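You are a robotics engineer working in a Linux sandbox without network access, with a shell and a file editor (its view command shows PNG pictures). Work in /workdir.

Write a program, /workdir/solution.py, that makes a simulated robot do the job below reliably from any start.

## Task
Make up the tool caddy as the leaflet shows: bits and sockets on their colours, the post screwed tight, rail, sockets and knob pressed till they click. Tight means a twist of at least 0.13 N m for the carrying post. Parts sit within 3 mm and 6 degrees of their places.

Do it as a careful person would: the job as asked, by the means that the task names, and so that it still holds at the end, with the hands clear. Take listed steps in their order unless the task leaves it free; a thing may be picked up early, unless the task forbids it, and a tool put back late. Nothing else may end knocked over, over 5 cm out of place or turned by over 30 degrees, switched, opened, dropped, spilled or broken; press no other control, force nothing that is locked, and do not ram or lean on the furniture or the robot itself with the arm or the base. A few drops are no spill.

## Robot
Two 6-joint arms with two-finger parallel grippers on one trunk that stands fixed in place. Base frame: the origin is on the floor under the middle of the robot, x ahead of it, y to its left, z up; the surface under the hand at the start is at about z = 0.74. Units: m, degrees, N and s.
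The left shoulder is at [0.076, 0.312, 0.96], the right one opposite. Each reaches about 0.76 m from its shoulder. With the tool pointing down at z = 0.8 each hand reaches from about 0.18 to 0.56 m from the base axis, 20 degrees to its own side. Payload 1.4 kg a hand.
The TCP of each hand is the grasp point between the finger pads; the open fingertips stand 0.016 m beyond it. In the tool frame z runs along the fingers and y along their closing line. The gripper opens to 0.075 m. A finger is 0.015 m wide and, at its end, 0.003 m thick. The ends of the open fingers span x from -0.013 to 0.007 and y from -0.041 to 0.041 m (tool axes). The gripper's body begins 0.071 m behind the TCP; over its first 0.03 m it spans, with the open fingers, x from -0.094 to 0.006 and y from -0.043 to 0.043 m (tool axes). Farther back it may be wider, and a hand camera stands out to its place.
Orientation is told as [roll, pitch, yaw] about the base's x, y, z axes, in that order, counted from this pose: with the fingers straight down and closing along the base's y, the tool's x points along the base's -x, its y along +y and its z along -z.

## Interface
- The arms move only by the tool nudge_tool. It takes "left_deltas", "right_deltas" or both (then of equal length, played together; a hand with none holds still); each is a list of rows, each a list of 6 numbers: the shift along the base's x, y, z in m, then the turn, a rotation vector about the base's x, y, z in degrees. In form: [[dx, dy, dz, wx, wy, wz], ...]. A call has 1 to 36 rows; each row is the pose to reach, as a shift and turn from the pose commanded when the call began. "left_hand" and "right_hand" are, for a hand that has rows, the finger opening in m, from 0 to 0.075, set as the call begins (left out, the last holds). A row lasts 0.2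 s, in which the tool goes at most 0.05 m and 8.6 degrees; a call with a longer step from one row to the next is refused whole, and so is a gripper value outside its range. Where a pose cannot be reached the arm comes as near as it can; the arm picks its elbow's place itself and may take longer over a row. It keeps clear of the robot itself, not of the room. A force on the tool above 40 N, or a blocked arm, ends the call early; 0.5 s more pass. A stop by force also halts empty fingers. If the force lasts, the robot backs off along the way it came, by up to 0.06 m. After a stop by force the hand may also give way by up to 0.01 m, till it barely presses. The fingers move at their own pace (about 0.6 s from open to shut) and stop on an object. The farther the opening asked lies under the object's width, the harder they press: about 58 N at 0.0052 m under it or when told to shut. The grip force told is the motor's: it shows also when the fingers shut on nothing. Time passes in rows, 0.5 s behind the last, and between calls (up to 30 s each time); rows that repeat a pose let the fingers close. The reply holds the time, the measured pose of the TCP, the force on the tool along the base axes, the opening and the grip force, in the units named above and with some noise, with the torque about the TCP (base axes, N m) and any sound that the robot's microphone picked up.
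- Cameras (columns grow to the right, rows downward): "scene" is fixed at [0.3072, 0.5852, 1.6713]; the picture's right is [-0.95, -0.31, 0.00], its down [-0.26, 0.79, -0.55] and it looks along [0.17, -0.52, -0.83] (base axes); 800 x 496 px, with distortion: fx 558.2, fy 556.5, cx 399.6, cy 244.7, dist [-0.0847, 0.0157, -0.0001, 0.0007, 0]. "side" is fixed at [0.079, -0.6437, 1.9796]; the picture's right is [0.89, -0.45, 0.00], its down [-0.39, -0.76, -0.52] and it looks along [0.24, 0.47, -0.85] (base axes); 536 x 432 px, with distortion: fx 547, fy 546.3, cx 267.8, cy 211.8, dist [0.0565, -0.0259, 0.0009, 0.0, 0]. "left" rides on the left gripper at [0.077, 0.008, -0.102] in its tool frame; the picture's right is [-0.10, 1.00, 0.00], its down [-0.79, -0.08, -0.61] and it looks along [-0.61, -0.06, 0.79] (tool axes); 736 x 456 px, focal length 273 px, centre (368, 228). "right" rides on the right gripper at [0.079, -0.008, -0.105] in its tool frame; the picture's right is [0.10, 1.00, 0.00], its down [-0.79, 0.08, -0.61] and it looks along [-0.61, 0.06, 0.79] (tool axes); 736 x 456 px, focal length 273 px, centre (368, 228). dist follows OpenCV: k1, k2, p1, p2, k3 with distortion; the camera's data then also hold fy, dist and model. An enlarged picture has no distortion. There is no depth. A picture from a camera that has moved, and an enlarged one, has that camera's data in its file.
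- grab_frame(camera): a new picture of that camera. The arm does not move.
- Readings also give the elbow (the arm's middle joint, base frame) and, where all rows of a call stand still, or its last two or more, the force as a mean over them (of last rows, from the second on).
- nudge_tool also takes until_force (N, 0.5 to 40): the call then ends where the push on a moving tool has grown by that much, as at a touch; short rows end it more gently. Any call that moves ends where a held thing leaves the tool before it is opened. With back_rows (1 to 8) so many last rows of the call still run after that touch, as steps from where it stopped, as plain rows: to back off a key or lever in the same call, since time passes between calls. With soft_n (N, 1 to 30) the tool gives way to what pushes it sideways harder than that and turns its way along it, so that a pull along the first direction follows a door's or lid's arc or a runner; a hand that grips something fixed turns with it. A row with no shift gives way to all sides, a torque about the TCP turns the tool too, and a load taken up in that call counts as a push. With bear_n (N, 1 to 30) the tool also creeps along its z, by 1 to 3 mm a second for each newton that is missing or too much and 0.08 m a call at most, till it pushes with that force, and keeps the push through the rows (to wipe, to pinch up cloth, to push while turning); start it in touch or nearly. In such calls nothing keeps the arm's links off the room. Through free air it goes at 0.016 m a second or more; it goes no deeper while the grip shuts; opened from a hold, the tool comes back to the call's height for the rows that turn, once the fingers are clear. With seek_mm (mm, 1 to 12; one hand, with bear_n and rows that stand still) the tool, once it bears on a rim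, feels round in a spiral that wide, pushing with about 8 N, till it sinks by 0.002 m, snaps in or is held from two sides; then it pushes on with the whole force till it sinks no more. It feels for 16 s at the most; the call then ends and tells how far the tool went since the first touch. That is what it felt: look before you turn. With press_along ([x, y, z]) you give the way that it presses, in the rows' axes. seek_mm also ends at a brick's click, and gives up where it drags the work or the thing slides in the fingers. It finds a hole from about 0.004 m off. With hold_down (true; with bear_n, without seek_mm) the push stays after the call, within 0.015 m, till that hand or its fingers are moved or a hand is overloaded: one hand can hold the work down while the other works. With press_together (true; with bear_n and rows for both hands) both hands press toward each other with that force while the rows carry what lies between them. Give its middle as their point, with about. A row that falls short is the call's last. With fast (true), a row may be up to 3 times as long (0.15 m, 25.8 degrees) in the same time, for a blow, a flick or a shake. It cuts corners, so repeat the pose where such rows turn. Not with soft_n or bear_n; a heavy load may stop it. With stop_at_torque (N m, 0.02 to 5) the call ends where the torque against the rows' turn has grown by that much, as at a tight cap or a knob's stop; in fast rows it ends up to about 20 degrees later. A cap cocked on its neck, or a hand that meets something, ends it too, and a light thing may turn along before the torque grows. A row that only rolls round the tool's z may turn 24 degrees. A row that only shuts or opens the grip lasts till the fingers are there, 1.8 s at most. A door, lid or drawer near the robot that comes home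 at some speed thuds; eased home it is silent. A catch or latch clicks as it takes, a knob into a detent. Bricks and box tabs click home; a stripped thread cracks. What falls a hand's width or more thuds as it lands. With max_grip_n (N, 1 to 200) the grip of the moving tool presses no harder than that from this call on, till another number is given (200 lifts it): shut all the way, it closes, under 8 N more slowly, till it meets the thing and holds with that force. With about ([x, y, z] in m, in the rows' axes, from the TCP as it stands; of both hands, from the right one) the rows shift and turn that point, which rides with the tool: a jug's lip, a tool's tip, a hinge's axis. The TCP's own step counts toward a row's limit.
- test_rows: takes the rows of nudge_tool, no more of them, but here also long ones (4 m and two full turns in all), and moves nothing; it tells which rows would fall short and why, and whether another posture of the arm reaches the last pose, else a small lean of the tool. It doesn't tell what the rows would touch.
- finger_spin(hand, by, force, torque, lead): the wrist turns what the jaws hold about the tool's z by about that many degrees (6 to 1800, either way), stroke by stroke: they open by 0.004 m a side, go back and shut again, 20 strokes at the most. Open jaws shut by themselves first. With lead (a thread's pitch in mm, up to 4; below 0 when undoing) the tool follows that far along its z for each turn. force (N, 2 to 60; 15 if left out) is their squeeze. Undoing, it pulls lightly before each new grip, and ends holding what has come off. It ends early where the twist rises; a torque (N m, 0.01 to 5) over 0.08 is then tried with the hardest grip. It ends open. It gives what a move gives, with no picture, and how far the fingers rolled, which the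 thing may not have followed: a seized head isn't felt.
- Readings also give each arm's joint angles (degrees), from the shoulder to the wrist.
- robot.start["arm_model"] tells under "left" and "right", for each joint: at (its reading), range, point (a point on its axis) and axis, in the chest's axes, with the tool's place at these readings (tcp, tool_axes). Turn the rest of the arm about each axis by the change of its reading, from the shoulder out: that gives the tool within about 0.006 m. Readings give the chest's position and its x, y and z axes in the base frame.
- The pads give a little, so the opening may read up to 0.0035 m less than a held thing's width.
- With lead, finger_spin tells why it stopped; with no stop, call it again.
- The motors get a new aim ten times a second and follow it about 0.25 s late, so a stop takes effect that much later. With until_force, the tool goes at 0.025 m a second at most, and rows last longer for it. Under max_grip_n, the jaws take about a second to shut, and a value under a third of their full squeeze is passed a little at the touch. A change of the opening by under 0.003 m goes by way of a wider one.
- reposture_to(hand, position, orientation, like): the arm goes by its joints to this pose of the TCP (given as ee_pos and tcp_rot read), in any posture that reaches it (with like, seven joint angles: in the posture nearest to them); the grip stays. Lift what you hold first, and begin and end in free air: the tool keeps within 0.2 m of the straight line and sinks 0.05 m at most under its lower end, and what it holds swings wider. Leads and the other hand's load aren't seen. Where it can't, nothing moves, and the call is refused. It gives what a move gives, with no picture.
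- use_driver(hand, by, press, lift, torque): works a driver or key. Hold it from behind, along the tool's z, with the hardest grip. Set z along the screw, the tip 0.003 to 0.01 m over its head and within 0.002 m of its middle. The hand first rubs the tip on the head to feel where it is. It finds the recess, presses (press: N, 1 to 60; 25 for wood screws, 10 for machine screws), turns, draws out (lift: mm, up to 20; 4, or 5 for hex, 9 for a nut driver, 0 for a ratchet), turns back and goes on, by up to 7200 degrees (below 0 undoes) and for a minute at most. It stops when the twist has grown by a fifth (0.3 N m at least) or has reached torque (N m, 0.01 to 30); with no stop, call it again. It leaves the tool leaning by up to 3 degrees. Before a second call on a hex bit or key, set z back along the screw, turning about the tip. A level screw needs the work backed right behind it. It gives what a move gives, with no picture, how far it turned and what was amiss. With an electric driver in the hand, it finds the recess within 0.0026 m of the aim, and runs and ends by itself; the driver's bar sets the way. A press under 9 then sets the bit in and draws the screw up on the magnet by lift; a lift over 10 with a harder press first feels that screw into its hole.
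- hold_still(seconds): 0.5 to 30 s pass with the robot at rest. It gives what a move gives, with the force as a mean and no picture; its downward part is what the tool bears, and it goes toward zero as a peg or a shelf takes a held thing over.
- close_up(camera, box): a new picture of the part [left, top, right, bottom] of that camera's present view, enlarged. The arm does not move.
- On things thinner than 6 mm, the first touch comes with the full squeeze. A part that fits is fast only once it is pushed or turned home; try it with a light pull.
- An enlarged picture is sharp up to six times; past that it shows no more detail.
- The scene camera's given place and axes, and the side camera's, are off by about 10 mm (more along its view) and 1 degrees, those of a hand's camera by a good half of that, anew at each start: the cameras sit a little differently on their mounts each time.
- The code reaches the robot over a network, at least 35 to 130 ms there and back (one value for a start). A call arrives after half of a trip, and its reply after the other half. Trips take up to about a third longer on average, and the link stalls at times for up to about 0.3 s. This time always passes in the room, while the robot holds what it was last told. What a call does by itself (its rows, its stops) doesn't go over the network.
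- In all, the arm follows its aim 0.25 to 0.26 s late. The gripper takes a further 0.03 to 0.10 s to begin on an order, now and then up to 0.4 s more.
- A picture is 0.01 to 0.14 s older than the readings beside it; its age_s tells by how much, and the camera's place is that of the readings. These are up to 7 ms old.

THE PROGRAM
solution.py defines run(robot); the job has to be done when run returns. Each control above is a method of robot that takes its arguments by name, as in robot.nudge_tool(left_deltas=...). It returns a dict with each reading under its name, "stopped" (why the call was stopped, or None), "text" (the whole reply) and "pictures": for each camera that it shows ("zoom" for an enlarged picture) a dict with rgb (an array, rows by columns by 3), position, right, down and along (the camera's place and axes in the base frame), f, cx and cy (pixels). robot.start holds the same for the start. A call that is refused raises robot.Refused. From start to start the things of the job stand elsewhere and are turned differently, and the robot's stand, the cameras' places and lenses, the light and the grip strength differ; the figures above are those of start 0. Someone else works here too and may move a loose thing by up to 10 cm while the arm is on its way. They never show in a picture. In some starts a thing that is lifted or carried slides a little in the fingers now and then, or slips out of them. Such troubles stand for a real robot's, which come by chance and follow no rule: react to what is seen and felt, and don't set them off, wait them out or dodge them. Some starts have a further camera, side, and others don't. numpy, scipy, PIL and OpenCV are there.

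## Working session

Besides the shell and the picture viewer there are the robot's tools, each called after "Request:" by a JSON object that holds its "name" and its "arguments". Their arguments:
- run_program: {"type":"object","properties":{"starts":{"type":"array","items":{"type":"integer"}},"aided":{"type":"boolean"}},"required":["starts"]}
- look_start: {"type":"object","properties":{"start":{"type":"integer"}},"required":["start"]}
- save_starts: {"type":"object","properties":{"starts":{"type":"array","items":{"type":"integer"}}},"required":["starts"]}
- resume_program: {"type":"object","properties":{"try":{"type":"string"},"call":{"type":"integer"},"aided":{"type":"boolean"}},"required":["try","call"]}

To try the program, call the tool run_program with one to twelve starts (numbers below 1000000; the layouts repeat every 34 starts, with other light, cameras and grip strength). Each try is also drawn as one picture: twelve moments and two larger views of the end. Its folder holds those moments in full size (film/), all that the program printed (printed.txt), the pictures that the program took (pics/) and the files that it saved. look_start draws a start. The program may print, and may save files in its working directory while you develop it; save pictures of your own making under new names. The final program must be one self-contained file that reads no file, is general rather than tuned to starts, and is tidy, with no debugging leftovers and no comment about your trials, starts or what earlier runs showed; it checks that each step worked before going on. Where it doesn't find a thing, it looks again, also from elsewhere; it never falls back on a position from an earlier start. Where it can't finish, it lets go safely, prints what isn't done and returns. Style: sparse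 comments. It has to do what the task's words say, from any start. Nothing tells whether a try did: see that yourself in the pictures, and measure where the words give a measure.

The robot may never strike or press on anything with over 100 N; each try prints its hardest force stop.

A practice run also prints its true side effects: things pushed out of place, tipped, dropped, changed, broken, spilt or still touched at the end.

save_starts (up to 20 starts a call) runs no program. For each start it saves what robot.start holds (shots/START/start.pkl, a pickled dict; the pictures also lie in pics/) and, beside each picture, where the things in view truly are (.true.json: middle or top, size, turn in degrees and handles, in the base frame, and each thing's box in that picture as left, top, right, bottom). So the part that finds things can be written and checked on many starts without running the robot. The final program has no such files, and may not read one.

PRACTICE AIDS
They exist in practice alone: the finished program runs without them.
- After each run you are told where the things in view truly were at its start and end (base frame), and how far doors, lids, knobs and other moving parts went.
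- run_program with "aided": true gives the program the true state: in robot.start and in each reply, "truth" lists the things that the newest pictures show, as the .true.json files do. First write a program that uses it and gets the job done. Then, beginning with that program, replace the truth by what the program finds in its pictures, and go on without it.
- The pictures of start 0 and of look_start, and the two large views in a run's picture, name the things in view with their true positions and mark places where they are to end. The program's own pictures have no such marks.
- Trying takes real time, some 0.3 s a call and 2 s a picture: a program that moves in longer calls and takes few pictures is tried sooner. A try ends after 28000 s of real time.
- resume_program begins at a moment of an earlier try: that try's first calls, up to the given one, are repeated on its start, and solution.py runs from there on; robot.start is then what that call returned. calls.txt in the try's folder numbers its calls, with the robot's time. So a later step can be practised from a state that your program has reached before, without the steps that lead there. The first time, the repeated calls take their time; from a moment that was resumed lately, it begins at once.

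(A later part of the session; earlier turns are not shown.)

```bash
cd /workdir; sed -n 310,420p src/job.py
```

```text
    def sight_caddy(self, view, about):
        """The base's pose as the hand sees it from where it now is."""
        world, was, found = self.world, self.world.base.pose, self.world.fit_base(view, about)
        log('   base %.2f %d' % (found.support, found.count), sh(inv(was) @ found.pose))  #dbg
        if found.support < (0.55 if colour_score([view], world.base.shape, found.pose[None])[0] > 0.25 else 0.68):
            self.stale = True
            raise Trouble('the base is not where it was')
        world.move_base(levelled(found.pose, TABLE))
        if np.linalg.norm(put(was, about) - put(found.pose, about)) > 0.012:
            raise Trouble('the base has shifted')
        return found.pose

    def sight_part(self, part, view):
        """Correct a part's pose by a close picture, or mark the part as missing."""
        was = part.pose
        sure, pose = self.world.examine(part, was, [view], 3, 0.4)
        for doubts in [(8, 1)] + [(4, 0.4, 5)] * (part in self.world.bits):
            if sure < 0.5:
                rival = self.world.examine(part, was, [view], *doubts)
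                sure, pose = rival if rival[0] > sure + 0.05 else (sure, pose)
        log('   sight %.2f' % sure, sh(inv(was) @ pose))  #dbg
        if sure < (0.13 if part is self.world.driver else 0.22) - 0.03 * len(part.refuted):
            part.refuted.append(was)
            part.lose(was)
            raise Trouble('it is not where it was')
        part.pose = pose
        if np.linalg.norm(small(inv(was) @ pose) * (1, 1, 1, 0, 0, 0.06 * bool(part.turns))) > 0.009:
            raise Trouble('it has shifted')

    def take(self, thing, step):
        """Look at a thing from close by and shut the fingers on it."""
        arm, was, point = step.arm, thing.pose, step.grasp[:3, 3]
        arm.tip[1, 3] = np.median(arm.tips_seen)
        log('take', thing.name, arm.hand, '%.1f' % step.merit, 'final' if step.final else 'staging', 'tilt %.0f' % np.degrees(np.arccos(min(1, -step.grasp[2, 2]))), was[:3, 3].round(3))  #dbg
        self.travel(arm, raised(step.grasp, 0.05), step.opening)
        view = self.look(arm, put(was, thing.shape.corners()), 40)
        keep('take', name=thing.name, hand=arm.hand, pose=was)  #dbg
        if thing is self.world.base or thing.fitted:
            self.sight_caddy(view, put(inv(self.world.base.pose), point) * (1, 1, 0))
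        elif thing in self.world.parts:
            self.sight_part(thing, view)
        turned = yaw_of(thing.pose @ inv(was)) if thing.turns or not thing.upright else 0
        grasp = flat(*put(thing.pose @ inv(was), point), turned) @ frame(None, -point) @ step.grasp
        if arm.room(grasp) < -0.02:
            raise Trouble('it is out of reach this way')
        arm.settle(raised(grasp, 0.025), 0.5, 0.0015, 3)
        arm.settle(raised(grasp, 0.012), 0.3, 0.001, 3)
        if arm.settle(grasp, 0.25, 0.001) < 0.0045:
            arm.grip(0)
            log('   grip %.1f of %.1f' % (arm.opening * 1e3, step.width * 1e3), sh(inv(grasp) @ arm.pose))  #dbg
            if (-0.007 if thing is self.world.driver else -0.004) < arm.opening - step.width < 0.0018:
                return
            arm.grip(step.opening)
        self.stale = True
        raise Trouble('the fingers did not get round it')

    def pick(self, part, step):
        self.take(part, step)
        if part is self.world.driver and step.arm.opening < step.width - 0.002 and self.rolls < 6:
            self.roll_flat(part, step)
            raise Trouble('it lay on a side of its handle')
        step.arm.grasp = Grasp(part, step.arm, step)

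    def roll_flat(self, part, step):
        """Turn a gripped part a little about its length, each time the other way, and let it settle."""
        arm, axis = step.arm, frame(part.pose[:3, :3], part.middle)
        self.rolls += 1
        rolls = np.radians([16, 12, 9]) * (-1) ** self.rolls
        goals = raised(axis @ frame(rot(0, rolls)) @ inv(axis) @ arm.pose, 0.007)
        clear = rate(arm, goals, step.opening, Relief(self.world.known(part))) > NO / 2
        try:
            if clear.any():
                arm.rise(0.008, 0.3)
                arm.settle(goals[clear.argmax()], near=0.001, tries=3)
        finally:
            self.let_go(arm, step.opening)

    def see_hold(self, arm):
        """Measure how the part lies in the fingers; gives the view, with the part as one of the hand's own bodies."""
        view, grasp = self.look(arm), arm.grasp
        part = grasp.thing
        found = self.world.fit_held(view, part, grasp.hold)
        log('   held %.2f %d' % (found.support, found.count), sh(grasp.hold @ inv(view.tool) @ found.pose))  #dbg
        keep('held', name=part.name, hand=arm.hand, prior=grasp.hold, hold=inv(found.pose) @ view.tool, support=found.support)  #dbg
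        hold = inv(found.pose) @ view.tool
        swung = hold[2, :3] @ grasp.hold[2, :3] < 0.99
        if found.support > (0.45 if part.turns else 0.75 if swung else 0.55):
            grasp.hold = hold
        if found.support > 0.75:
            arm.tips_seen.append(arm.tip[1, 3] + put(inv(hold), grasp.middle)[1])
            log('   tip %.1f' % (arm.tips_seen[-1] * 1e3))  #dbg
        view.own.append((part.shape, view.tool @ inv(grasp.hold)))
        return view

    def let_go(self, arm, opening):
        if arm.grasp:
            arm.grasp.thing.held, arm.grasp = False, None
        arm.follow([arm.q], 0.5, may_stop=True)
        arm.grip(opening)
        arm.rise(0.05)

    def hover(self, arm, target, height):
        """Bring the held part over a place and measure its hold there."""
        hold = arm.grasp.hold
        self.travel(arm, raised(target @ hold, height))
        view = self.see_hold(arm)
        if np.linalg.norm(small(inv(hold) @ arm.grasp.hold) * (1, 1, 1, 0.05, 0.05, 0.05)) > 0.009:
            raise Trouble('it has slid in the fingers')
        return view

    def set_down(self, step):
```

```bash
cd /workdir; cat src/plan.py
```

```text
import cv2
import numpy as np
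from scipy.spatial import ConvexHull
from kin import *
from world import *

MARGINS = (2, 4, 8, 16, 32)
LEANS = (-24, -16, -8, 0, 8, 16, 23, 30, 36, 42, 47)
SKEWS = [(0, 0), (0, -12), (0, 12), (0, -22), (0, 22)] + [(s * skew, r * roll) for skew, roll in ((15, 0), (30, 0), (42, 0), (30, 12), (42, 12), (42, 22))
                    for s in (-1, 1) for r in ((-1, 1) if roll else (0,))]
# Lean, and how far short of the middle the fingers grip, for what is almost out of reach.
FAR = ((44, 11), (49, 11), (54, 11), (54, 14), (57, 14), (60, 14))
LYING = (40, 46, 52, 70, 90, 110, 128, 134, 140, 180, -70, -90, -110)
RUN_UP = 0.012
NO = -1e3


def skin(solids, spacing):
    """Points all over convex solids, about so many mm apart."""
    found = []
    for points in solids:
        for a, b, c in points[ConvexHull(points).simplices]:
            n = int(max(np.linalg.norm(e) for e in (a - b, b - c, c - a)) / (spacing * MM)) + 1
            found += [(i * a + j * b + (n - i - j) * c) / n for i in range(n + 1) for j in range(n + 1 - i)]
    found = np.array(found)
    corners = np.concatenate(solids)
    found = np.concatenate([corners, found])
    return found[np.unique((found / (spacing * MM)).round(), axis=0, return_index=True)[1]]


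TIPS = [skin(finger.solids[:2], 3) for finger in FINGERS]
ROOTS = [skin(finger.solids[2:], 10) for finger in FINGERS]
BODY = np.concatenate([skin(PALM.solids, 18), skin(Shape(camera_solids()).solids, 12)])
MOTOR = skin(Shape(motor_solids()).solids, 20)
SIGHT = np.linspace(0.25, 0.9, 8)[:, None] * (0.077, 0, -0.102)


def apart(pair, opening):
    return np.concatenate([points + (0, side * opening / 2, 0) for points, side in zip(pair, (1, -1))])


class Relief:
    """Heights over the table in mm, widened by several margins."""

    def __init__(self, things, widest=16):
        height = np.zeros((np.diff(AREA, axis=0)[0] / MM).astype(int), np.uint8)
        solids = [put(thing.pose, points) for thing in things for points in thing.shape.solids]
        for points in sorted(solids, key=lambda p: p[:, 2].max()):
            corners = cv2.convexHull(((points[:, 1::-1] - AREA[0, ::-1]) / MM * 8).astype(np.int32))
            cv2.fillConvexPoly(height, corners, int(np.clip((points[:, 2].max() - TABLE) / MM + 0.5, 0, 255)), shift=3)
        self.maps, done = {}, 0.8
        for margin in MARGINS[:MARGINS.index(widest) + 1]:
            size = 2 * int(round(margin - done)) + 1
            self.maps[margin] = height = cv2.dilate(height, cv2.getStructuringElement(cv2.MORPH_ELLIPSE if margin < 32 else cv2.MORPH_RECT, (size, size)))
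            done = margin

    def under(self, points, margin):
        height = self.maps[margin]
        i, j = (np.clip((points[..., k] - AREA[0, k]) / MM + 0.5, 0, height.shape[k] - 1).astype(np.int32) for k in (0, 1))
        return height[i, j]

    def gaps(self, poses, points, *margins):
        """For each margin and pose, how far (mm) the lowest of the points stays over the relief."""
        gaps = []
        for some in np.array_split(poses, len(poses) // 200 + 1):
            placed = put(some, points)
            gaps.append([((placed[..., 2] - TABLE) / MM - self.under(placed, margin)).min(-1) for margin in margins])
        return np.concatenate(gaps, 1)


def rate(arm, poses, openings, relief):
    """How good each pose of the hand is, for reach and for clearance."""
    shape, poses, openings = poses.shape[:-2], poses.reshape(-1, 4, 4), np.broadcast_to(openings, poses.shape[:-2]).ravel()
    merit, k = np.full(len(poses), NO), np.flatnonzero(poses[:, 2, 2] < -0.45)
    room = np.minimum(arm.room(poses[k]), arm.room(raised(poses[k], 0.06)))
    k, room = k[room > 0.03], room[room > 0.03]
    tilt = np.arccos(np.minimum(-poses[k, 2, 2], 1))
    merit[k] = -2.2 * tilt ** 2 - 4 * np.maximum(0.3 - room, 0) - 0.05 * abs(arm.joints(poses[k])[:, 5])
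    for pose in arm.shunned:
        merit[k] -= 1.5 * (np.linalg.norm(poses[k, :2, 3] - pose[:2, 3], axis=1) < 0.02) * ((poses[k, :3, :3] * pose[:3, :3]).sum((1, 2)) > 2.9)
    for opening in np.unique(openings[k]):
        j = k[openings[k] == opening]
        tight, fair, wide = (gap > 0.8 for gap in relief.gaps(poses[j], apart(TIPS, opening), 2, 4, 8))
        merit[j] += np.where(tight, -1.2 * ~fair - 0.4 * ~wide, NO)
        j = j[tight]
        near, far = relief.gaps(poses[j], np.concatenate([apart(ROOTS, opening), BODY]), 8, 16)
        near = np.minimum(near, relief.gaps(arm.motor(poses[j]), MOTOR, 16)[0])
        merit[j] += np.where(near > 1.5, -2 * (near < 4) - 0.8 * (far < 12) - 2.5 * (relief.gaps(poses[j], SIGHT, 8)[0] < -18), NO)
    return np.maximum(merit, NO).reshape(shape)


class Holds:
    """The ways to hold a thing: poses of the hand in the thing's frame, each in several turns about its z."""

    def __init__(self, thing):
        x0, _, z0, _, width0 = thing.grips[0]
        ways = [(*grip, lean, 0) for grip in thing.grips for lean in LEANS]
        if not thing.upright and not thing.turns:
            waist = thing.shape.middle[2] / MM + 2 + 8 * (thing.name == 'post')
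            ways += [(0, 0, waist, 0, width0, lean, back) for lean in LYING for back in (3, 7, 11, 13.5, 16)]
        else:
            ways += [(x, y, min(z0 + 4, thing.brim) - drop, heading, width, lean, back) for x, y, z, heading, width in thing.grips
                     if z == z0 and thing.name not in ('base', 'tray') for drop in (0, 3.5, 7) for lean, back in FAR]
        x, y, z, heading, width, lean, back = np.array(ways).T
        self.poses = frame(aim(np.radians(heading), np.radians(lean)), np.c_[x, y, z] * MM) @ frame(None, back[:, None] * (0, 0, -MM))
        self.widths, self.makeshift = width * MM, back > 0
        self.costs = abs(x - x0) / 40 + back / 8 + 0.6 * (np.maximum(z - z0, 0) / 8) ** 1.5
        if thing.name == 'rail':
            self.costs += 1.5 * (width < width0 / 2) + 4 * (abs(x) > 20) + 4 * (abs(x) > 30)
        if thing.name == 'holder':
            self.costs += 7 * (abs(x) > 50)
        if not thing.turns:
            self.costs += np.clip(-lean, 0, 24) / 16
        self.spins = frame(rot(2, np.arange(thing.turns or 36) * 2 * np.pi / (thing.turns or 36)))

    def at(self, pose):
        return pose @ self.spins @ self.poses[:, None]

    def rate(self, arms, pose, play, relief):
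        """Merits by arm, hold and turn, with the fingers this much wider than the thing."""
        return np.array([rate(arm, self.at(pose), self.widths[:, None] + play, relief) for arm in arms])


def footprint(thing):
    return skin(thing.shape.solids, 8)


def resting_places(world, thing, arms, relief, towards, keep_off=None):
    """Free, level places to put a thing down, handy for one arm or both."""
    xy = cells(0.02).reshape(-1, 2)
    reach = np.array([np.hypot(xy[:, 0] - 0.06, xy[:, 1] - ARM_Y[arm.hand]) for arm in arms])
    good = (xy[:, 0] > 0.235) & (abs(xy[:, 1]) < 0.5) & (reach.min(0) < 0.5) & world.table[::5, ::5].ravel()
    xy, reach = xy[good], reach[:, good]
    places = np.c_[xy, world.floor(np.c_[xy, np.full(len(xy), TABLE)])]
    unhandy = np.maximum(abs(reach - 0.38) - 0.05, 0) * 10
    detour = np.linalg.norm(xy - towards[:2], axis=1) + np.linalg.norm(xy - thing.middle[:2], axis=1)
    crowding = 0.01 * np.minimum(cv2.blur(relief.maps[16], (90, 90))[::20, ::20].ravel()[good], 30)
    points, found = footprint(thing), []
    rests = list(thing.rests(not thing.upright and not thing.turns))[:2]
    for rest in np.concatenate([r[::max(len(r) * max(thing.turns, 1) // 12, 1)] for r in rests]):
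        poses = frame(None, places - put(rest, thing.shape.middle) * (1, 1, 0)) @ rest
        spots = put(poses, points)
        free = (relief.under(spots, 16) == ((places[:, 2:] - TABLE) / MM).round()).all(1) & (places[:, 2] < TABLE + 0.01)
        free &= spots[..., 0].min(1) > 0.2
        if keep_off is not None:
            free &= (keep_off.under(spots, 16) == 0).all(1)
        for cost in (*unhandy, unhandy.max(0)):
            cost = np.where(free, cost + detour + crowding, np.inf)
            for _ in range(1 if thing.turns else 3):
                if np.isfinite(cost.min()):
                    found.append(poses[cost.argmin()])
                    cost[np.linalg.norm(xy - xy[cost.argmin()], axis=1) < 0.08] = np.inf
    return found


class Step:
    """One arm takes a thing with the hand at `grasp` and sets it at `target`, holding it as `hold`."""

    def __init__(self, merit, arm, grasp, opening, hold, width, target, final):
        self.merit, self.arm, self.grasp, self.opening = merit, arm, grasp, opening
        self.hold, self.width, self.target, self.final = hold, width, target, final


def pick_options(thing, holds, arms, relief, bare, rough):
    """By arm and hold: the best merit, the hand's pose and its opening. A rough pick turns a bar as the fingers shut."""
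    poses, openings, costs = [holds.at(thing.pose)], [holds.widths + 0.016], [0]
    for skew, roll in np.radians(SKEWS[1:]) if rough else [(0, 0)]:
        turned = poses[0].copy()
        turned[..., :3, :3] = rot(2, skew) @ turned[..., :3, :3] @ rot(0, roll)
        opening = holds.widths + (0.008 if not rough else 0.018 + 0.05 * abs(skew))
        turned[..., 2, 3] += abs(np.sin(roll)) * 0.022
        poses.append(turned), openings.append(np.minimum(opening, 0.075)), costs.append(0.3 + 3 * abs(skew) + 5 * abs(roll))
    poses, openings = np.stack(poses, 1), np.stack(openings, 1)
    merit = np.array([rate(arm, poses, openings[..., None], relief) for arm in arms]) - np.array(costs)[:, None]
    k, own = np.nonzero(merit.max(0) > NO / 2), Relief([thing], 2)
    for width in np.unique(holds.widths[k[0]]):
        j = tuple(index[holds.widths[k[0]] == width] for index in k)
        swept = np.concatenate([apart(TIPS, width + more) for more in (0, 0.009, 0.018)[:2 + rough]])
        bite = -np.max([own.gaps(poses[j], finger + (0, side * width / 2, 0), 2)[0] for finger, side in zip(TIPS, (1, -1))], 0)
        merit[(slice(None), *j)] += NO * ((bare.gaps(poses[j], swept, 2)[0] < 0.8) | (rough & (bite < 4)))
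    if rough:
        held = poses[k] @ inv(holds.poses[k[0]])
        held = np.array([flat(*pose[:2, 3], thing.pose[2, 3], yaw_of(pose)) for pose in held]).reshape(-1, 4, 4)
        merit[(slice(None), *k)] -= 4 * (bare.gaps(held, footprint(thing), 4)[0] < -3) * (k[1] > 0)
    merit = merit.reshape(len(arms), len(poses), -1)
    best, index = merit.argmax(-1), np.arange(len(poses))
    return merit.max(-1), poses.reshape(len(poses), -1, 4, 4)[index, best], openings[index, best // len(holds.spins)]


def plan_step(world, thing, arms, keep_off=None, sweep=None):
    """The first step on the best way to bring a part to its seat or through the poses of a sweep, or with keep_off just out of the way."""
    relief, bare = Relief(world.known()), Relief(world.known(thing))
    holds, goals = Holds(thing), [world.base.pose @ thing.seat] if sweep is None else sweep
    seat, starts = goals[0], [pick_options(thing, holds, arms, relief, bare, False)]
    ends = np.min([holds.rate(arms, goal, 0.005, bare) for goal in goals], 0)
    ends -= (holds.costs + (5 if sweep is None else -NO) * holds.makeshift)[:, None]

    def step(merit, start, place, pose, final):
        total = start[0] + place.max(-1)
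        a, h = np.unravel_index(total.argmax(), total.shape)
        target = pose @ holds.spins[place[a, h].argmax()]
        return Step(merit + total[a, h], arms[a], start[1][a, h], start[2][a, h], holds.poses[h], holds.widths[h], target, final)

    steps = [step(0, starts[0], ends, seat, True)] if keep_off is None else []
    if not steps or steps[0].merit < -3.5:
        if thing.turns and starts[0][0].max() < -2.5:
            starts.append(pick_options(thing, holds, arms, relief, bare, True))
        places = resting_places(world, thing, arms, bare, seat[:3, 3], keep_off)
        merits = np.array([holds.rate(arms, pose, 0.016, bare) - holds.costs[:, None] for pose in places])
        worth = np.zeros(len(places))
        if keep_off is None and places:
            best = merits.max(-1)
            worth = (best + ends.max(-1)).max((1, 2))
            for _ in range(2):
                onward = (best + worth[:, None, None]).max(0) - 2.5
                worth = np.maximum(worth, (best + onward).max((1, 2)))
        steps += [step(w - 2.5 - 3 * (thing in world.bits), start, merit, pose, False) for start in starts for w, merit, pose in zip(worth, merits, places)]
    best = max(steps, key=lambda s: s.merit, default=None)
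    return best if best and best.merit > NO / 2 else None


def plan_place(world, arm, to_seat):
    """Where the thing in the hand can go: to its seat if that is asked, else to a free place, if need be on a slant."""
    thing, hold, width = arm.grasp.thing, arm.grasp.hold, arm.grasp.width
    relief, spins = Relief(world.known()), Holds(thing).spins
    seat = world.base.pose @ thing.seat
    places = np.array(resting_places(world, thing, [arm], relief, seat[:3, 3]) + [thing.origin])
    for final, slant in [(True, 0)] * to_seat + [(False, slant) for slant in (0, 20, -20, 40, -40, 65, -65, 90, -90)]:
        tilt = rot(1, np.radians(slant))
        targets = (seat if final else places[:, None]) @ spins @ frame(tilt, (0, 0, -(thing.shape.ends @ tilt[2]).min()))
        targets = targets.reshape(-1, 4, 4)
        merit = rate(arm, targets @ hold, width + (0.005 if final else 0.016), relief)
        if merit.max() > NO / 2:
            return Step(merit.max(), arm, None, None, hold, width, targets[merit.argmax()], final)
    return None


def in_the_way(world, part, arms):
    """The loose parts that hinder a hand from getting at this one, the nearest first, with their distances."""
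    points, holds = put(part.pose, footprint(part)), Holds(part)
    loose = [other for other in world.known(part) if other in world.parts and not other.fitted]
    gaps = [other.shape.distance(put(inv(other.pose), points), 0.25).min() for other in loose]

    def free(*without):
        return holds.rate(arms, part.pose, 0.008, Relief(world.known(part, *without))).max() > NO / 2

    for n, k in enumerate(np.argsort(gaps)[:8]):
        if gaps[k] < 0.06 and n < 3 or gaps[k] < 0.25 and free(loose[k]) and not free():
            yield loose[k], gaps[k]


def plan_sweep(world, part, arms):
    """How the holder, held by one end, can push a far part nearer on a slant: the holder's next step, and the stroke."""
    holder, load, ways = world.holder, put(part.pose, footprint(part)), []
    arm = min(arms, key=lambda arm: abs(part.middle[1] - ARM_Y[arm.hand]))
    out = part.middle - (0.06, ARM_Y[arm.hand], part.middle[2])
    if holder.pose is None or holder.fitted or part is holder or np.linalg.norm(out) < 0.66:
        return None
    holds, picks, points, relief = Holds(holder), Holds(part), footprint(holder), Relief(world.known(holder, part))
    for slant, dip in np.radians([(side * slant, dip) for slant in range(10, 50, 5) for side in (-1, 1) for dip in (0, 7, 14)]):
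        heading = rot(2, np.arctan2(out[1], out[0]) + slant)
        push = heading[:, 1] * np.sign(slant)
        x, y, _ = load[(load @ push).argmin()] - (holder.shape.hi[1] + RUN_UP) * push + 0.018 * heading[:, 0]
        start = frame(heading @ rot(1, dip), (x, y, TABLE + 0.004)) @ frame(None, (-holder.shape.hi[0], 0, 0))
        for length in (0.04, 0.065, 0.09, 0.115):
            shifts, moved = frame(None, np.linspace(0, length + RUN_UP, 8)[:, None] * push), length * push
            if relief.gaps(shifts @ start, points, 4).min() < 2 or relief.under(put(shifts, load), 4).any():
                break
            merit = np.min([holds.rate([arm], shift @ start, 0.005, relief)[0, :, 0] for shift in shifts[[0, -1]]], 0)
            merit, gain = (merit + NO * holds.makeshift - holds.costs / 5).max(), np.linalg.norm(out) - np.linalg.norm(out + moved)
            if gain > 0.006 and merit > NO / 2:
                merit += 200 * min(gain, 0.045) + max(picks.rate([arm], frame(None, moved) @ part.pose, 0.016, relief).max(), -12)
                ways.append((merit, shifts @ start))
    for _, poses in sorted(ways, key=lambda way: -way[0])[:4]:
        steps = [plan_step(world, holder, arms, sweep=poses @ frame(rot(2, flip))) for flip in (0, np.pi)]
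        if any(steps):
            return max(filter(None, steps), key=lambda step: step.merit), (poses[-1] - poses[0])[:3, 3]
    return None


def turning_room(world, arms):
    """By arm and turn: how far from its limits the arm stays while it screws the post in."""
    poses = Holds(world.post).at(world.base.pose @ world.post.seat)[LEANS.index(0)]
    poses = [poses @ frame(rot(2, a)) for a in np.radians((-50, -25, 0, 25, 50))] + [raised(poses, 0.06)]
    return np.array([arm.room(np.array(poses)).min(0) for arm in arms])


def plan_screw(world, arms):
    """A grip on the post from straight above, from which the wrist can turn well both ways."""
    holds, k, room = Holds(world.post), LEANS.index(0), turning_room(world, arms)
    poses, width = holds.at(world.base.pose @ world.post.seat)[k], holds.widths[k]
    merit = np.array([rate(arm, poses, width + 0.016, Relief(world.known())) for arm in arms]) - 4 * np.maximum(0.3 - room, 0) + NO * (room < 0.03)
    a, spin = np.unravel_index(merit.argmax(), merit.shape)
    return Step(merit.max(), arms[a], poses[spin], width + 0.016, holds.poses[k], width, None, True) if merit.max() > NO / 2 else None


def plan_drag(world, arms):
    """Where to draw the base so that all its seats are in easy reach: (step, parts in the way)."""
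    base = world.base
    shifts = np.array([(x, y, 0) for x in np.arange(-0.22, 0.06, 0.01) for y in np.arange(-0.12, 0.125, 0.01)]).round(3)
    poses = frame(None, shifts) @ base.pose

    def reach(points):
        return np.array([np.hypot(points[..., 0] - 0.06, points[..., 1] - ARM_Y[arm.hand]) for arm in arms])

    stud = reach(put(poses, world.post.seat[None, :3, 3])[:, 0]).min(0)
    moved, fine = shifts.any(1), world.post.fast or turning_room(world, arms).max() > 0.08
    cost = (100 * np.maximum(stud - 0.452, 0) + 8 * (stud > 0.458)) * moved + 2 * moved + 6 * np.linalg.norm(shifts, axis=1)
    cost[~moved] = 0 if fine else 100 * np.maximum(stud[~moved] - 0.452, 0) + 8
    for part in world.parts:
        far = reach(put(poses, part.seat[None, :3, 3])[:, 0])
        if part in world.bits and part.pose is not None:
            far = np.maximum(far, reach(part.middle)[:, None])
        cost += 60 * np.maximum(far.min(0) - 0.56, 0) ** 2 / 0.1
    rim = skin([np.array([(x, y, z) for x in (-0.125, 0.125) for y in (-0.098, 0.098) for z in (0, MM)])], 8)
    cost += 100 * (put(poses, rim)[..., 0].min(1) < 0.215)
    fixed, whole = Relief(world.known(base, *world.parts)), Relief(world.known(base))
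    holds, options = Holds(base), []
    first = holds.rate(arms, base.pose, 0.012, Relief(world.known())).max(-1)
    loose = [part for part in world.known() if part in world.parts and not part.fitted]
    local = [put(inv(base.pose), put(part.pose, footprint(part)))[:, :2] for part in loose]
    for k in np.argsort(cost)[:150]:
        if not moved[k]:
            options.append((cost[k], k, []))
            continue
        swept = put(between(base.pose, poses[k], 12), rim)
        if fixed.under(swept, 2).any():
            continue
        cost[k] += 3 * fixed.under(swept, 8).any(1).mean()
        way = put(inv(base.pose), poses[k, :3, 3])[:2] * np.linspace(0, 1, 12)[:, None, None]
        near = [(abs(p - way) - (0.125, 0.098)).max(-1).min(1) for p in local]
        blocking = [part for part, gap in zip(loose, near) if gap.min() < min(0.012, gap[0] - 0.002)]
        options.append((cost[k] + 1.5 * len(blocking), k, blocking))
    for _, k, blocking in sorted(options, key=lambda o: o[0])[:10]:
        if not moved[k]:
            return None, []
        total = first + np.array([np.where(arm.room(holds.at(poses[k])[:, 0]) > 0.05, 0, NO) for arm in arms])
        total -= 8 * abs(np.cross(put(base.pose, holds.poses[:, :3, 3]) - base.pose[:3, 3], shifts[k])[:, 2]) / np.linalg.norm(shifts[k])
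        a, h = np.unravel_index(total.argmax(), total.shape)
        if total[a, h] > NO / 2:
            return Step(total[a, h], arms[a], base.pose @ holds.poses[h], holds.widths[h] + 0.012, holds.poses[h], holds.widths[h],
                        poses[k], False), blocking
    return None, []


def plan_tray(world, part, arms):
    """Draw a tray a little nearer, if the part lies so close behind it that no finger fits between."""
    for tray in (tray for tray in world.trays if tray.pose is not None):
        x, y, _ = put(inv(tray.pose), put(part.pose, footprint(part))).T
        target, holds = tray.pose @ frame(None, (-0.037, 0, 0)), Holds(tray)
        riders = [thing for thing in world.known() if (abs(put(inv(tray.pose), thing.middle)[:2]) < 0.12).all()]
        if 0.124 < x.min() < 0.16 and abs(y).min() < 0.1 and not Relief(world.known(*riders)).under(put(target, footprint(tray)), 2).any():
            merit = holds.rate(arms, tray.pose, 0.018, Relief(world.known()))[..., 0]
            a, h = np.unravel_index(merit.argmax(), merit.shape)
            if merit.max() > NO / 2:
                return tray, Step(merit.max(), arms[a], tray.pose @ holds.poses[h], 0.023, holds.poses[h], holds.widths[h], target, False)
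    return None
```

```bash
cd /workdir; cat src/parts.py; ls runs | tail -15; ls runs/045_start158 runs/045_start190
```

```text
import numpy as np
from shapes import *

DECK = 16.0
SOCKET_R = dict(zip(COLOURS, (8.5, 9.0, 9.6, 10.9, 12.0, 13.0)))
SOCKET_X = dict(zip(COLOURS, np.arange(-2.5, 3) * 36.4))
BIT_X = dict(zip(COLOURS, np.arange(-3.5, 4) * 22.0))
RAIL_Y, HOLDER_Y, POST_Y, DRIVER_Y, LEVEL_X = -14.0, -62.0, 28.0, 70.0, -72.0
PIN_X = (-72.8, 36.4)


def pocket(x, y, half_x, half_y, gap):
    walls = []
    for s in (-1, 1):
        walls.append(box(*sorted((x + s * half_x, x + s * (half_x + 2.5))), y - half_y, y + half_y, DECK, DECK + 7, 'teal', 0))
        for t in (-1, 1):
            walls.append(box(*sorted((x + s * gap, x + s * (half_x + 2.5))), *sorted((y + t * half_y, y + t * (half_y + 2.5))),
                             DECK, DECK + 7, 'teal', 0))
    return walls


def base_solids():
    solids = [box(-125, 125, -98, 98, 0, DECK, 'teal', 0.3, 1.3)]
    solids += [disc(x, -87, DECK + 0.1, 5.5, colour) for colour, x in BIT_X.items()]
    solids += [box(-104, 104, y - 0.6, y + 0.6, DECK, DECK + 0.1, 'white') for y in (RAIL_Y - 13, RAIL_Y + 13)]
    solids += [box(x - 0.6, x + 0.6, RAIL_Y - 11, RAIL_Y + 11, DECK, DECK + 0.1, 'white') for x in (-106, 106)]
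    solids += pocket(0, HOLDER_Y, 96, 13, 20) + pocket(LEVEL_X, POST_Y, 38.3, 8.8, 14)
    solids += [lathe([(DECK, r), (DECK + h, r)], 'steel', x, y, 0, 8) for x, y, r, h in
               ((0, POST_Y, 4, 12), (PIN_X[0], RAIL_Y, 3, 8), (PIN_X[1], RAIL_Y, 3, 8))]
    for s in (-1, 1):
        solids.append(box(*sorted((s * 104.5, s * 107.5)), DRIVER_Y - 12, DRIVER_Y + 12, DECK, DECK + 17, 'teal', 0))
        solids += [box(x - 5, x + 5, *sorted((DRIVER_Y + s * w, DRIVER_Y + s * (w + 2.5))), DECK, DECK + h, 'teal', 0)
                   for x, w, h in ((-83, 19, 12.5), (-13, 19, 12.5), (35, 6.7, 17))]
    return solids


def rail_solids():
    solids = [box(-105, 105, -12, 12, 0, 10, 'black', 0.7, 0.5)]
    solids += [lathe([(10, 4.4), (17.9, 4.4), (19, 3.3)], colour, x, sides=16) for colour, x in SOCKET_X.items()]
    return solids


def holder_solids():
    solids = [box(-95, 95, -12, 12, 0, 20, 'grey', 0.5, 0.4)]
    for colour, x in BIT_X.items():
        solids += [disc(x, 0, 20.1, 7.75, colour), disc(x, 0, 20.2, 5, 'mixed', 0)]
    return solids


def level_solids():
    return [box(-37.5, 37.5, -8, 8, 0, 22, 'amber', 1, 0.9), box(-15, 15, -5.5, 5.5, 22, 22.1, 'mixed', 0),
            box(-13.5, 13.5, -4.3, 4.3, 22, 22.2, 'lime', 0.5), box(-15, 15, -8.1, 8.1, 6, 16, 'mixed', 0),
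            box(-12, 12, -8.2, 8.2, 8, 14, 'lime', 0)]


def driver_solids():
    squash = 27 / 35
    return [lying([(-102.5, 4), (-100, 10), (-95, 14), (-88, 16)], 'mint', 13.5, squash),
            lying([(-88, 16), (-78, 17.2), (-60, 17.5), (-45, 17), (-30, 14.5)], 'mixed', 13.5, squash),
            lying([(-30, 14.5), (-20, 13.8), (-6, 14.6)], 'black', 13.5, squash),
            lying([(-6, 15), (0, 15)], 'mint', 13.5, squash),
            lying([(0, 3.2), (62, 3.2)], 'steel', 13.5), lying([(62, 5), (102.5, 5)], 'steel', 13.5)]


def post_solids():
    return [lathe([(0, 11), (13, 11), (18, 9)], 'steel', trust=0.6), lathe([(18, 9), (60, 9)], 'steel'),
            lathe([(60, 9), (62, 11.3), (89, 11.3), (90, 10.3)], 'steel'), lathe([(90, 4.5), (99, 4.5), (100, 3.5)], 'steel')]


def knob_solids():
    return [lathe([(0, 12), (13, 12)], 'brick', trust=0.6),
            lathe([(13, 17.5), (14.5, 19), (23.3, 19), (25, 17.75), (28.3, 10)], 'brick', sides=32)]


def socket_solids(colour):
    r = SOCKET_R[colour]
    return [lathe([(0, r), (6, r)], 'steel', trust=0.4), lathe([(6, r + 0.1), (20, r + 0.1)], colour),
            lathe([(20, r), (27, r), (28, r - 0.8)], 'steel', trust=0.7)]


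def bit_solids(colour):
    return [lathe([(0, 3.4), (18, 3.4)], 'steel', trust=0.5, sides=12),
            lathe([(18, 4), (19, 4.65), (35, 4.65), (36, 4)], colour, sides=16),
            lathe([(36, 3), (41, 3), (50, 1.5)], 'steel', trust=0, sides=8)]


def block_solids():
    return [box(-70.5, 70.5, -37.5, 37.5, 0, 13, 'wood', 1, 0.5)]


def tray_solids():
    solids = [box(-126, 126, -116, 116, 0, 4, 'tray', 0)]
    for s in (-1, 1):
        solids += [box(*sorted((s * 123, s * 128.5)), -114, 114, 0, 13, 'tray'), box(-124, 124, *sorted((s * 112.5, s * 118)), 0, 13, 'tray')]
    return solids


def finger_solids(side):
    sections = [(16, -5, 3), (0, -20, 5), (-14, -35, 7.5), (-50, -88, 22), (-71, -90, 22)]
    return [([(x, side * y, z) for z, back, thick in pair for x in (back, 5) for y in (0, thick)], 'dark', 0)
            for pair in zip(sections, sections[1:])]


def palm_solids():
    return [box(-94, 6, -44, 44, -101, -68, 'dark', 0), box(-85, 0, -40, 40, -250, -101, 'dark', 0)]


def camera_solids():
    cube = [(86.3 + 0.79 * up - 0.61 * on, y, 0.61 * up + 0.79 * on - 113.5) for up in (-12, 12) for on in (-12, 12) for y in (-21, 21)]
    return [(cube, 'dark', 0), box(0, 80, -14, 14, -124, -104, 'dark', 0)]


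def motor_solids():
    return [lying([(30, 34), (88, 34)], 'dark', 0)]


def across(xs, y, zs, width, heading=0):
    """Grips as (x, y, z, heading, width), from both ends."""
    return [(x, y, z, heading + flip, width) for x in xs for z in zs for flip in (0, 180)]


def around(zs, width):
    return [(0, 0, z, 0, width) for z in zs]


BRIMS = {'rail': 16.5, 'driver': 20, 'knob': 25}
DRIVER_GRIPS = across((-45, -58, -70, -30), 0, (21, 26, 31), 34.7)
RAIL_GRIPS = (across((0, -15, 15, -28, 28, -38, 38, -45, 45), 0, (18, 21), 24)
              + [grip for heading in (0, 45, 90, 135) for grip in across((-18.2, 18.2), 0, [28], 8.8, heading)])
HOLDER_GRIPS = across((0, -20, 20, -40, 40), 0, (20, 25, 31), 24) + across((-62, 62, -78, 78), 0, [16], 24)
BASE_GRIPS = (across((-60, -35, 35, 60), HOLDER_Y, [33.7], 31) + across((LEVEL_X - 25, LEVEL_X + 25), POST_Y, [33.7], 22.6)
              + across([35], DRIVER_Y, [35], 18.4) + across([-13], DRIVER_Y, [35], 43) + across((-106, 106), DRIVER_Y, [35], 3, 90))


def leaflet_solids():
    return [([(x, y, z) for x in (k * 10, 250 - k * 10) for y in (-215, 215) for z in (k * 21.5, k * 21.5 + 32)], 'mixed', 0)
            for k in range(12)]
043_start177
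044_start116
044_start156
045_start150
045_start154
045_start158
045_start160
045_start161
045_start162
045_start163
045_start165
045_start166
045_start167
045_start168
045_start190
runs/045_start158:
calls.txt
ck_100.pkl
ck_1017.pkl
ck_1059.pkl
ck_1078.pkl
ck_1141.pkl
ck_121.pkl
ck_1279.pkl
ck_1402.pkl
ck_1500.pkl
ck_166.pkl
ck_285.pkl
ck_311.pkl
ck_373.pkl
ck_401.pkl
ck_426.pkl
ck_457.pkl
ck_478.pkl
ck_501.pkl
ck_644.pkl
ck_65.pkl
ck_784.pkl
ck_807.pkl
ck_838.pkl
ck_869.pkl
ck_929.pkl
ck_994.pkl
dbg.txt
film.png
keep.pkl
log.pkl
printed.txt
solution.py

runs/045_start190:
calls.txt
ck_144.pkl
ck_168.pkl
ck_309.pkl
ck_357.pkl
ck_440.pkl
ck_466.pkl
ck_62.pkl
ck_99.pkl
dbg.txt
film.png
keep.pkl
log.pkl
printed.txt
solution.py
```

```bash
cd /workdir; grep -v "^ *[0-9]* *[0-9.]* *   " runs/045_start158/dbg.txt | sed -n 25,140p | cut -c1-130; echo; head -3 runs/045_start158/dbg.txt
```

```text
  65 drag [-0.08  0.04] ['purple socket']
  65 take purple socket right -2.9 staging tilt 0 [ 0.305 -0.048  0.741]
  82 drag [-0.08  0.04] []
  82 take base left -0.5 staging tilt 0 [0.489 0.021 0.74 ]
 100 == base t=167 cpu=56 MB=259
 100 take level left -0.8 final tilt 2 [0.34  0.294 0.743]
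 121 == level t=200 cpu=58 MB=259
 121 == base t=200 cpu=58 MB=259
 121 take driver right -4.4 staging tilt 9 [ 0.559 -0.443  0.74 ]
 143 take driver left -1.2 final tilt 8 [ 0.26 -0.08  0.74]
 166 == driver t=272 cpu=68 MB=259
 166 == base t=272 cpu=68 MB=259
 166 take post right -1.5 final tilt 23 [ 0.575 -0.225  0.744]
 187 take post left -2.6 final tilt 0 [0.441 0.057 0.756]
 264 stop stopped in row 23 (left hand): the torque grew by the amount asked; the commanded pose is 
 265 relax [ 0.4  0.3 -0.2 -0.1  0.   0.2] None
 278 stop stopped in row 3 (left hand): the torque grew by the amount asked; the commanded pose is n
 279 relax [-0.4  0.   0.2 -0.   0.   0.1] None
 285 == post t=503 cpu=70 MB=259
 285 == base t=503 cpu=70 MB=259
 285 take knob right -1.4 final tilt 23 [ 0.601 -0.298  0.744]
 311 == knob t=536 cpu=72 MB=259
 311 == base t=536 cpu=72 MB=259
 311 take rail right -9.9 staging tilt 0 [ 0.499 -0.176  0.745]
 333 take rail left -4.1 final tilt 16 [ 0.258 -0.082  0.74 ]
 373 == rail t=649 cpu=85 MB=259
 373 == base t=649 cpu=85 MB=259
 373 take red socket right -2.2 final tilt 30 [ 0.612 -0.214  0.745]
 401 == red socket t=689 cpu=86 MB=259
 401 == base t=689 cpu=86 MB=259
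 401 take orange socket right -2.2 final tilt 30 [ 0.393 -0.325  0.744]
 426 == orange socket t=724 cpu=88 MB=259
 426 == base t=724 cpu=88 MB=259
 426 take yellow socket right -3.5 final tilt 0 [ 0.49  -0.31   0.744]
 457 == yellow socket t=784 cpu=92 MB=259
 457 == base t=784 cpu=92 MB=259
 457 take green socket right -2.1 final tilt 0 [ 0.307 -0.285  0.74 ]
 478 == green socket t=815 cpu=94 MB=259
 478 == base t=815 cpu=94 MB=259
 478 take blue socket right -1.3 final tilt 0 [ 0.324 -0.169  0.738]
 501 == blue socket t=850 cpu=96 MB=259
 501 == base t=850 cpu=96 MB=259
 501 take purple socket right -0.5 final tilt 0 [0.28 0.06 0.74]
 505 TROUBLE purple socket it is not where it was
 544 find base 0.88 [ 1.1 -0.   0.2 -0.1 -0.2 -0. ]
 544 tray 0.57
 544 tray 0.56
 544 leaflet 0.52
 544 block 0.58
 544 bits [0.24 0.39 0.27 0.35 0.46 0.46 0.44 0.23] [0.09 0.15 0.11 0.09 0.09 0.13 0.1  0.2 ]
 544 found holder 0.45 [ 0.002 -0.007  1.     0.573  0.318  0.745]
 544 found purple socket 0.15 [ 0.323 -0.014 -0.946  0.38  -0.024  0.786]
 604 find base 0.96 [-0.3  1.2 -0.5  0.1  0.1 -0.1]
 604 tray 0.55
 604 tray 0.54
 604 leaflet 0.51
 604 block 0.64
 604 bits [0.27 0.46 0.33 0.37 0.59 0.44 0.54 0.31] [0.12 0.12 0.12 0.12 0.12 0.13 0.18 0.26]
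 604 found holder 0.47 [-0.001 -0.004  1.     0.573  0.319  0.745]
 604 found purple socket 0.61 [ 0.    -0.     1.     0.242 -0.032  0.741]
 604 take purple socket left -0.5 final tilt 8 [ 0.242 -0.032  0.741]
 644 == purple socket t=1055 cpu=122 MB=259
 644 == base t=1055 cpu=122 MB=259
 644 take white bit left -6.4 staging tilt 0 [0.506 0.385 0.744]
 661 take orange bit left -6.4 staging tilt 0 [0.504 0.313 0.744]
 681 take green bit left -6.4 staging tilt 0 [0.505 0.349 0.744]
 698 take blue bit left -6.3 staging tilt 0 [0.504 0.277 0.744]
 758 find base 0.88 [ 0.   0.4  0.9 -0.1 -0.1 -0. ]
 758 tray 0.57
 758 tray 0.57
 758 leaflet 0.46
 758 block 0.54
 758 bits [0.35 0.23 0.39 0.31] [0.11 0.11 0.11 0.19]
 758 found holder 0.72 [-0.005  0.003  1.     0.572  0.319  0.744]
 758 found orange bit 0.65 [-0.001 -0.001  1.     0.279 -0.06   0.742]
 758 found green bit 0.29 [ 0.344 -0.939 -0.025  0.314  0.105  0.758]
 758 found blue bit 0.37 [-0.002  0.001  1.     0.385  0.007  0.758]
 758 found white bit 0.08 [0.001 0.    1.    0.354 0.007 0.762]
 758 take holder left -3.3 final tilt 8 [0.572 0.319 0.744]
 784 == holder t=1292 cpu=177 MB=259
 784 == base t=1292 cpu=177 MB=259
 784 take red bit left -0.8 final tilt 0 [0.456 0.278 0.744]
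 807 == red bit t=1319 cpu=178 MB=259
 807 == base t=1319 cpu=178 MB=259
 807 take orange bit left -1.5 final tilt 8 [ 0.279 -0.06   0.742]
 838 find base 0.93 [-0.   1.2 -0.4 -0.3 -0.1  0. ]
 838 == orange bit t=1361 cpu=180 MB=259
 838 == base t=1361 cpu=180 MB=259
 838 take yellow bit left -1.5 final tilt 8 [0.458 0.386 0.744]
 869 find base 0.90 [-1.5  1.5  0.5 -0.3  0.   0.3]
 869 == yellow bit t=1402 cpu=182 MB=259
 869 == base t=1402 cpu=182 MB=259
 869 take white bit right -6.3 staging tilt 0 [0.281 0.039 0.74 ]
 929 find base 0.92 [ 1.4 -0.8 -0.1 -0.2 -0.1 -0.3]
 929 tray 0.56
 929 tray 0.56
 929 leaflet 0.53
 929 block 0.62
 929 bits [0.38 0.25] [0.08 0.14]
 929 found green bit 0.24 [-0.     0.     1.     0.347  0.074  0.757]
 929 found blue bit 0.29 [0.584 0.809 0.073 0.338 0.031 0.774]
 929 found white bit 0.32 [0.001 0.001 1.    0.343 0.009 0.765]
 929 == green bit t=1498 cpu=221 MB=259
 929 == base t=1498 cpu=221 MB=259
 929 take white bit left -6.3 staging tilt 0 [0.343 0.009 0.765]
 933 TROUBLE blue bit it is not where it was
 994 find base 0.95 [ 0.9  0.8 -0.7  0.1  0.1  0. ]
 994 tray 0.55
 994 tray 0.53
 994 leaflet 0.51
 994 block 0.59
 994 bits [0.43 0.28] [0.1  0.18]
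 994 found blue bit 0.33 [ 0.    -0.     1.     0.347  0.052  0.757]
 994 found white bit 0.25 [0.    0.    1.    0.35  0.011 0.76 ]
 994 == blue bit t=1594 cpu=242 MB=259
 994 == base t=1594 cpu=242 MB=259

  27 gains [1.0154 0.9818 0.9279]
  27 gains [1.2543 1.167  1.1388]
  65 sightings [9, 10]
```

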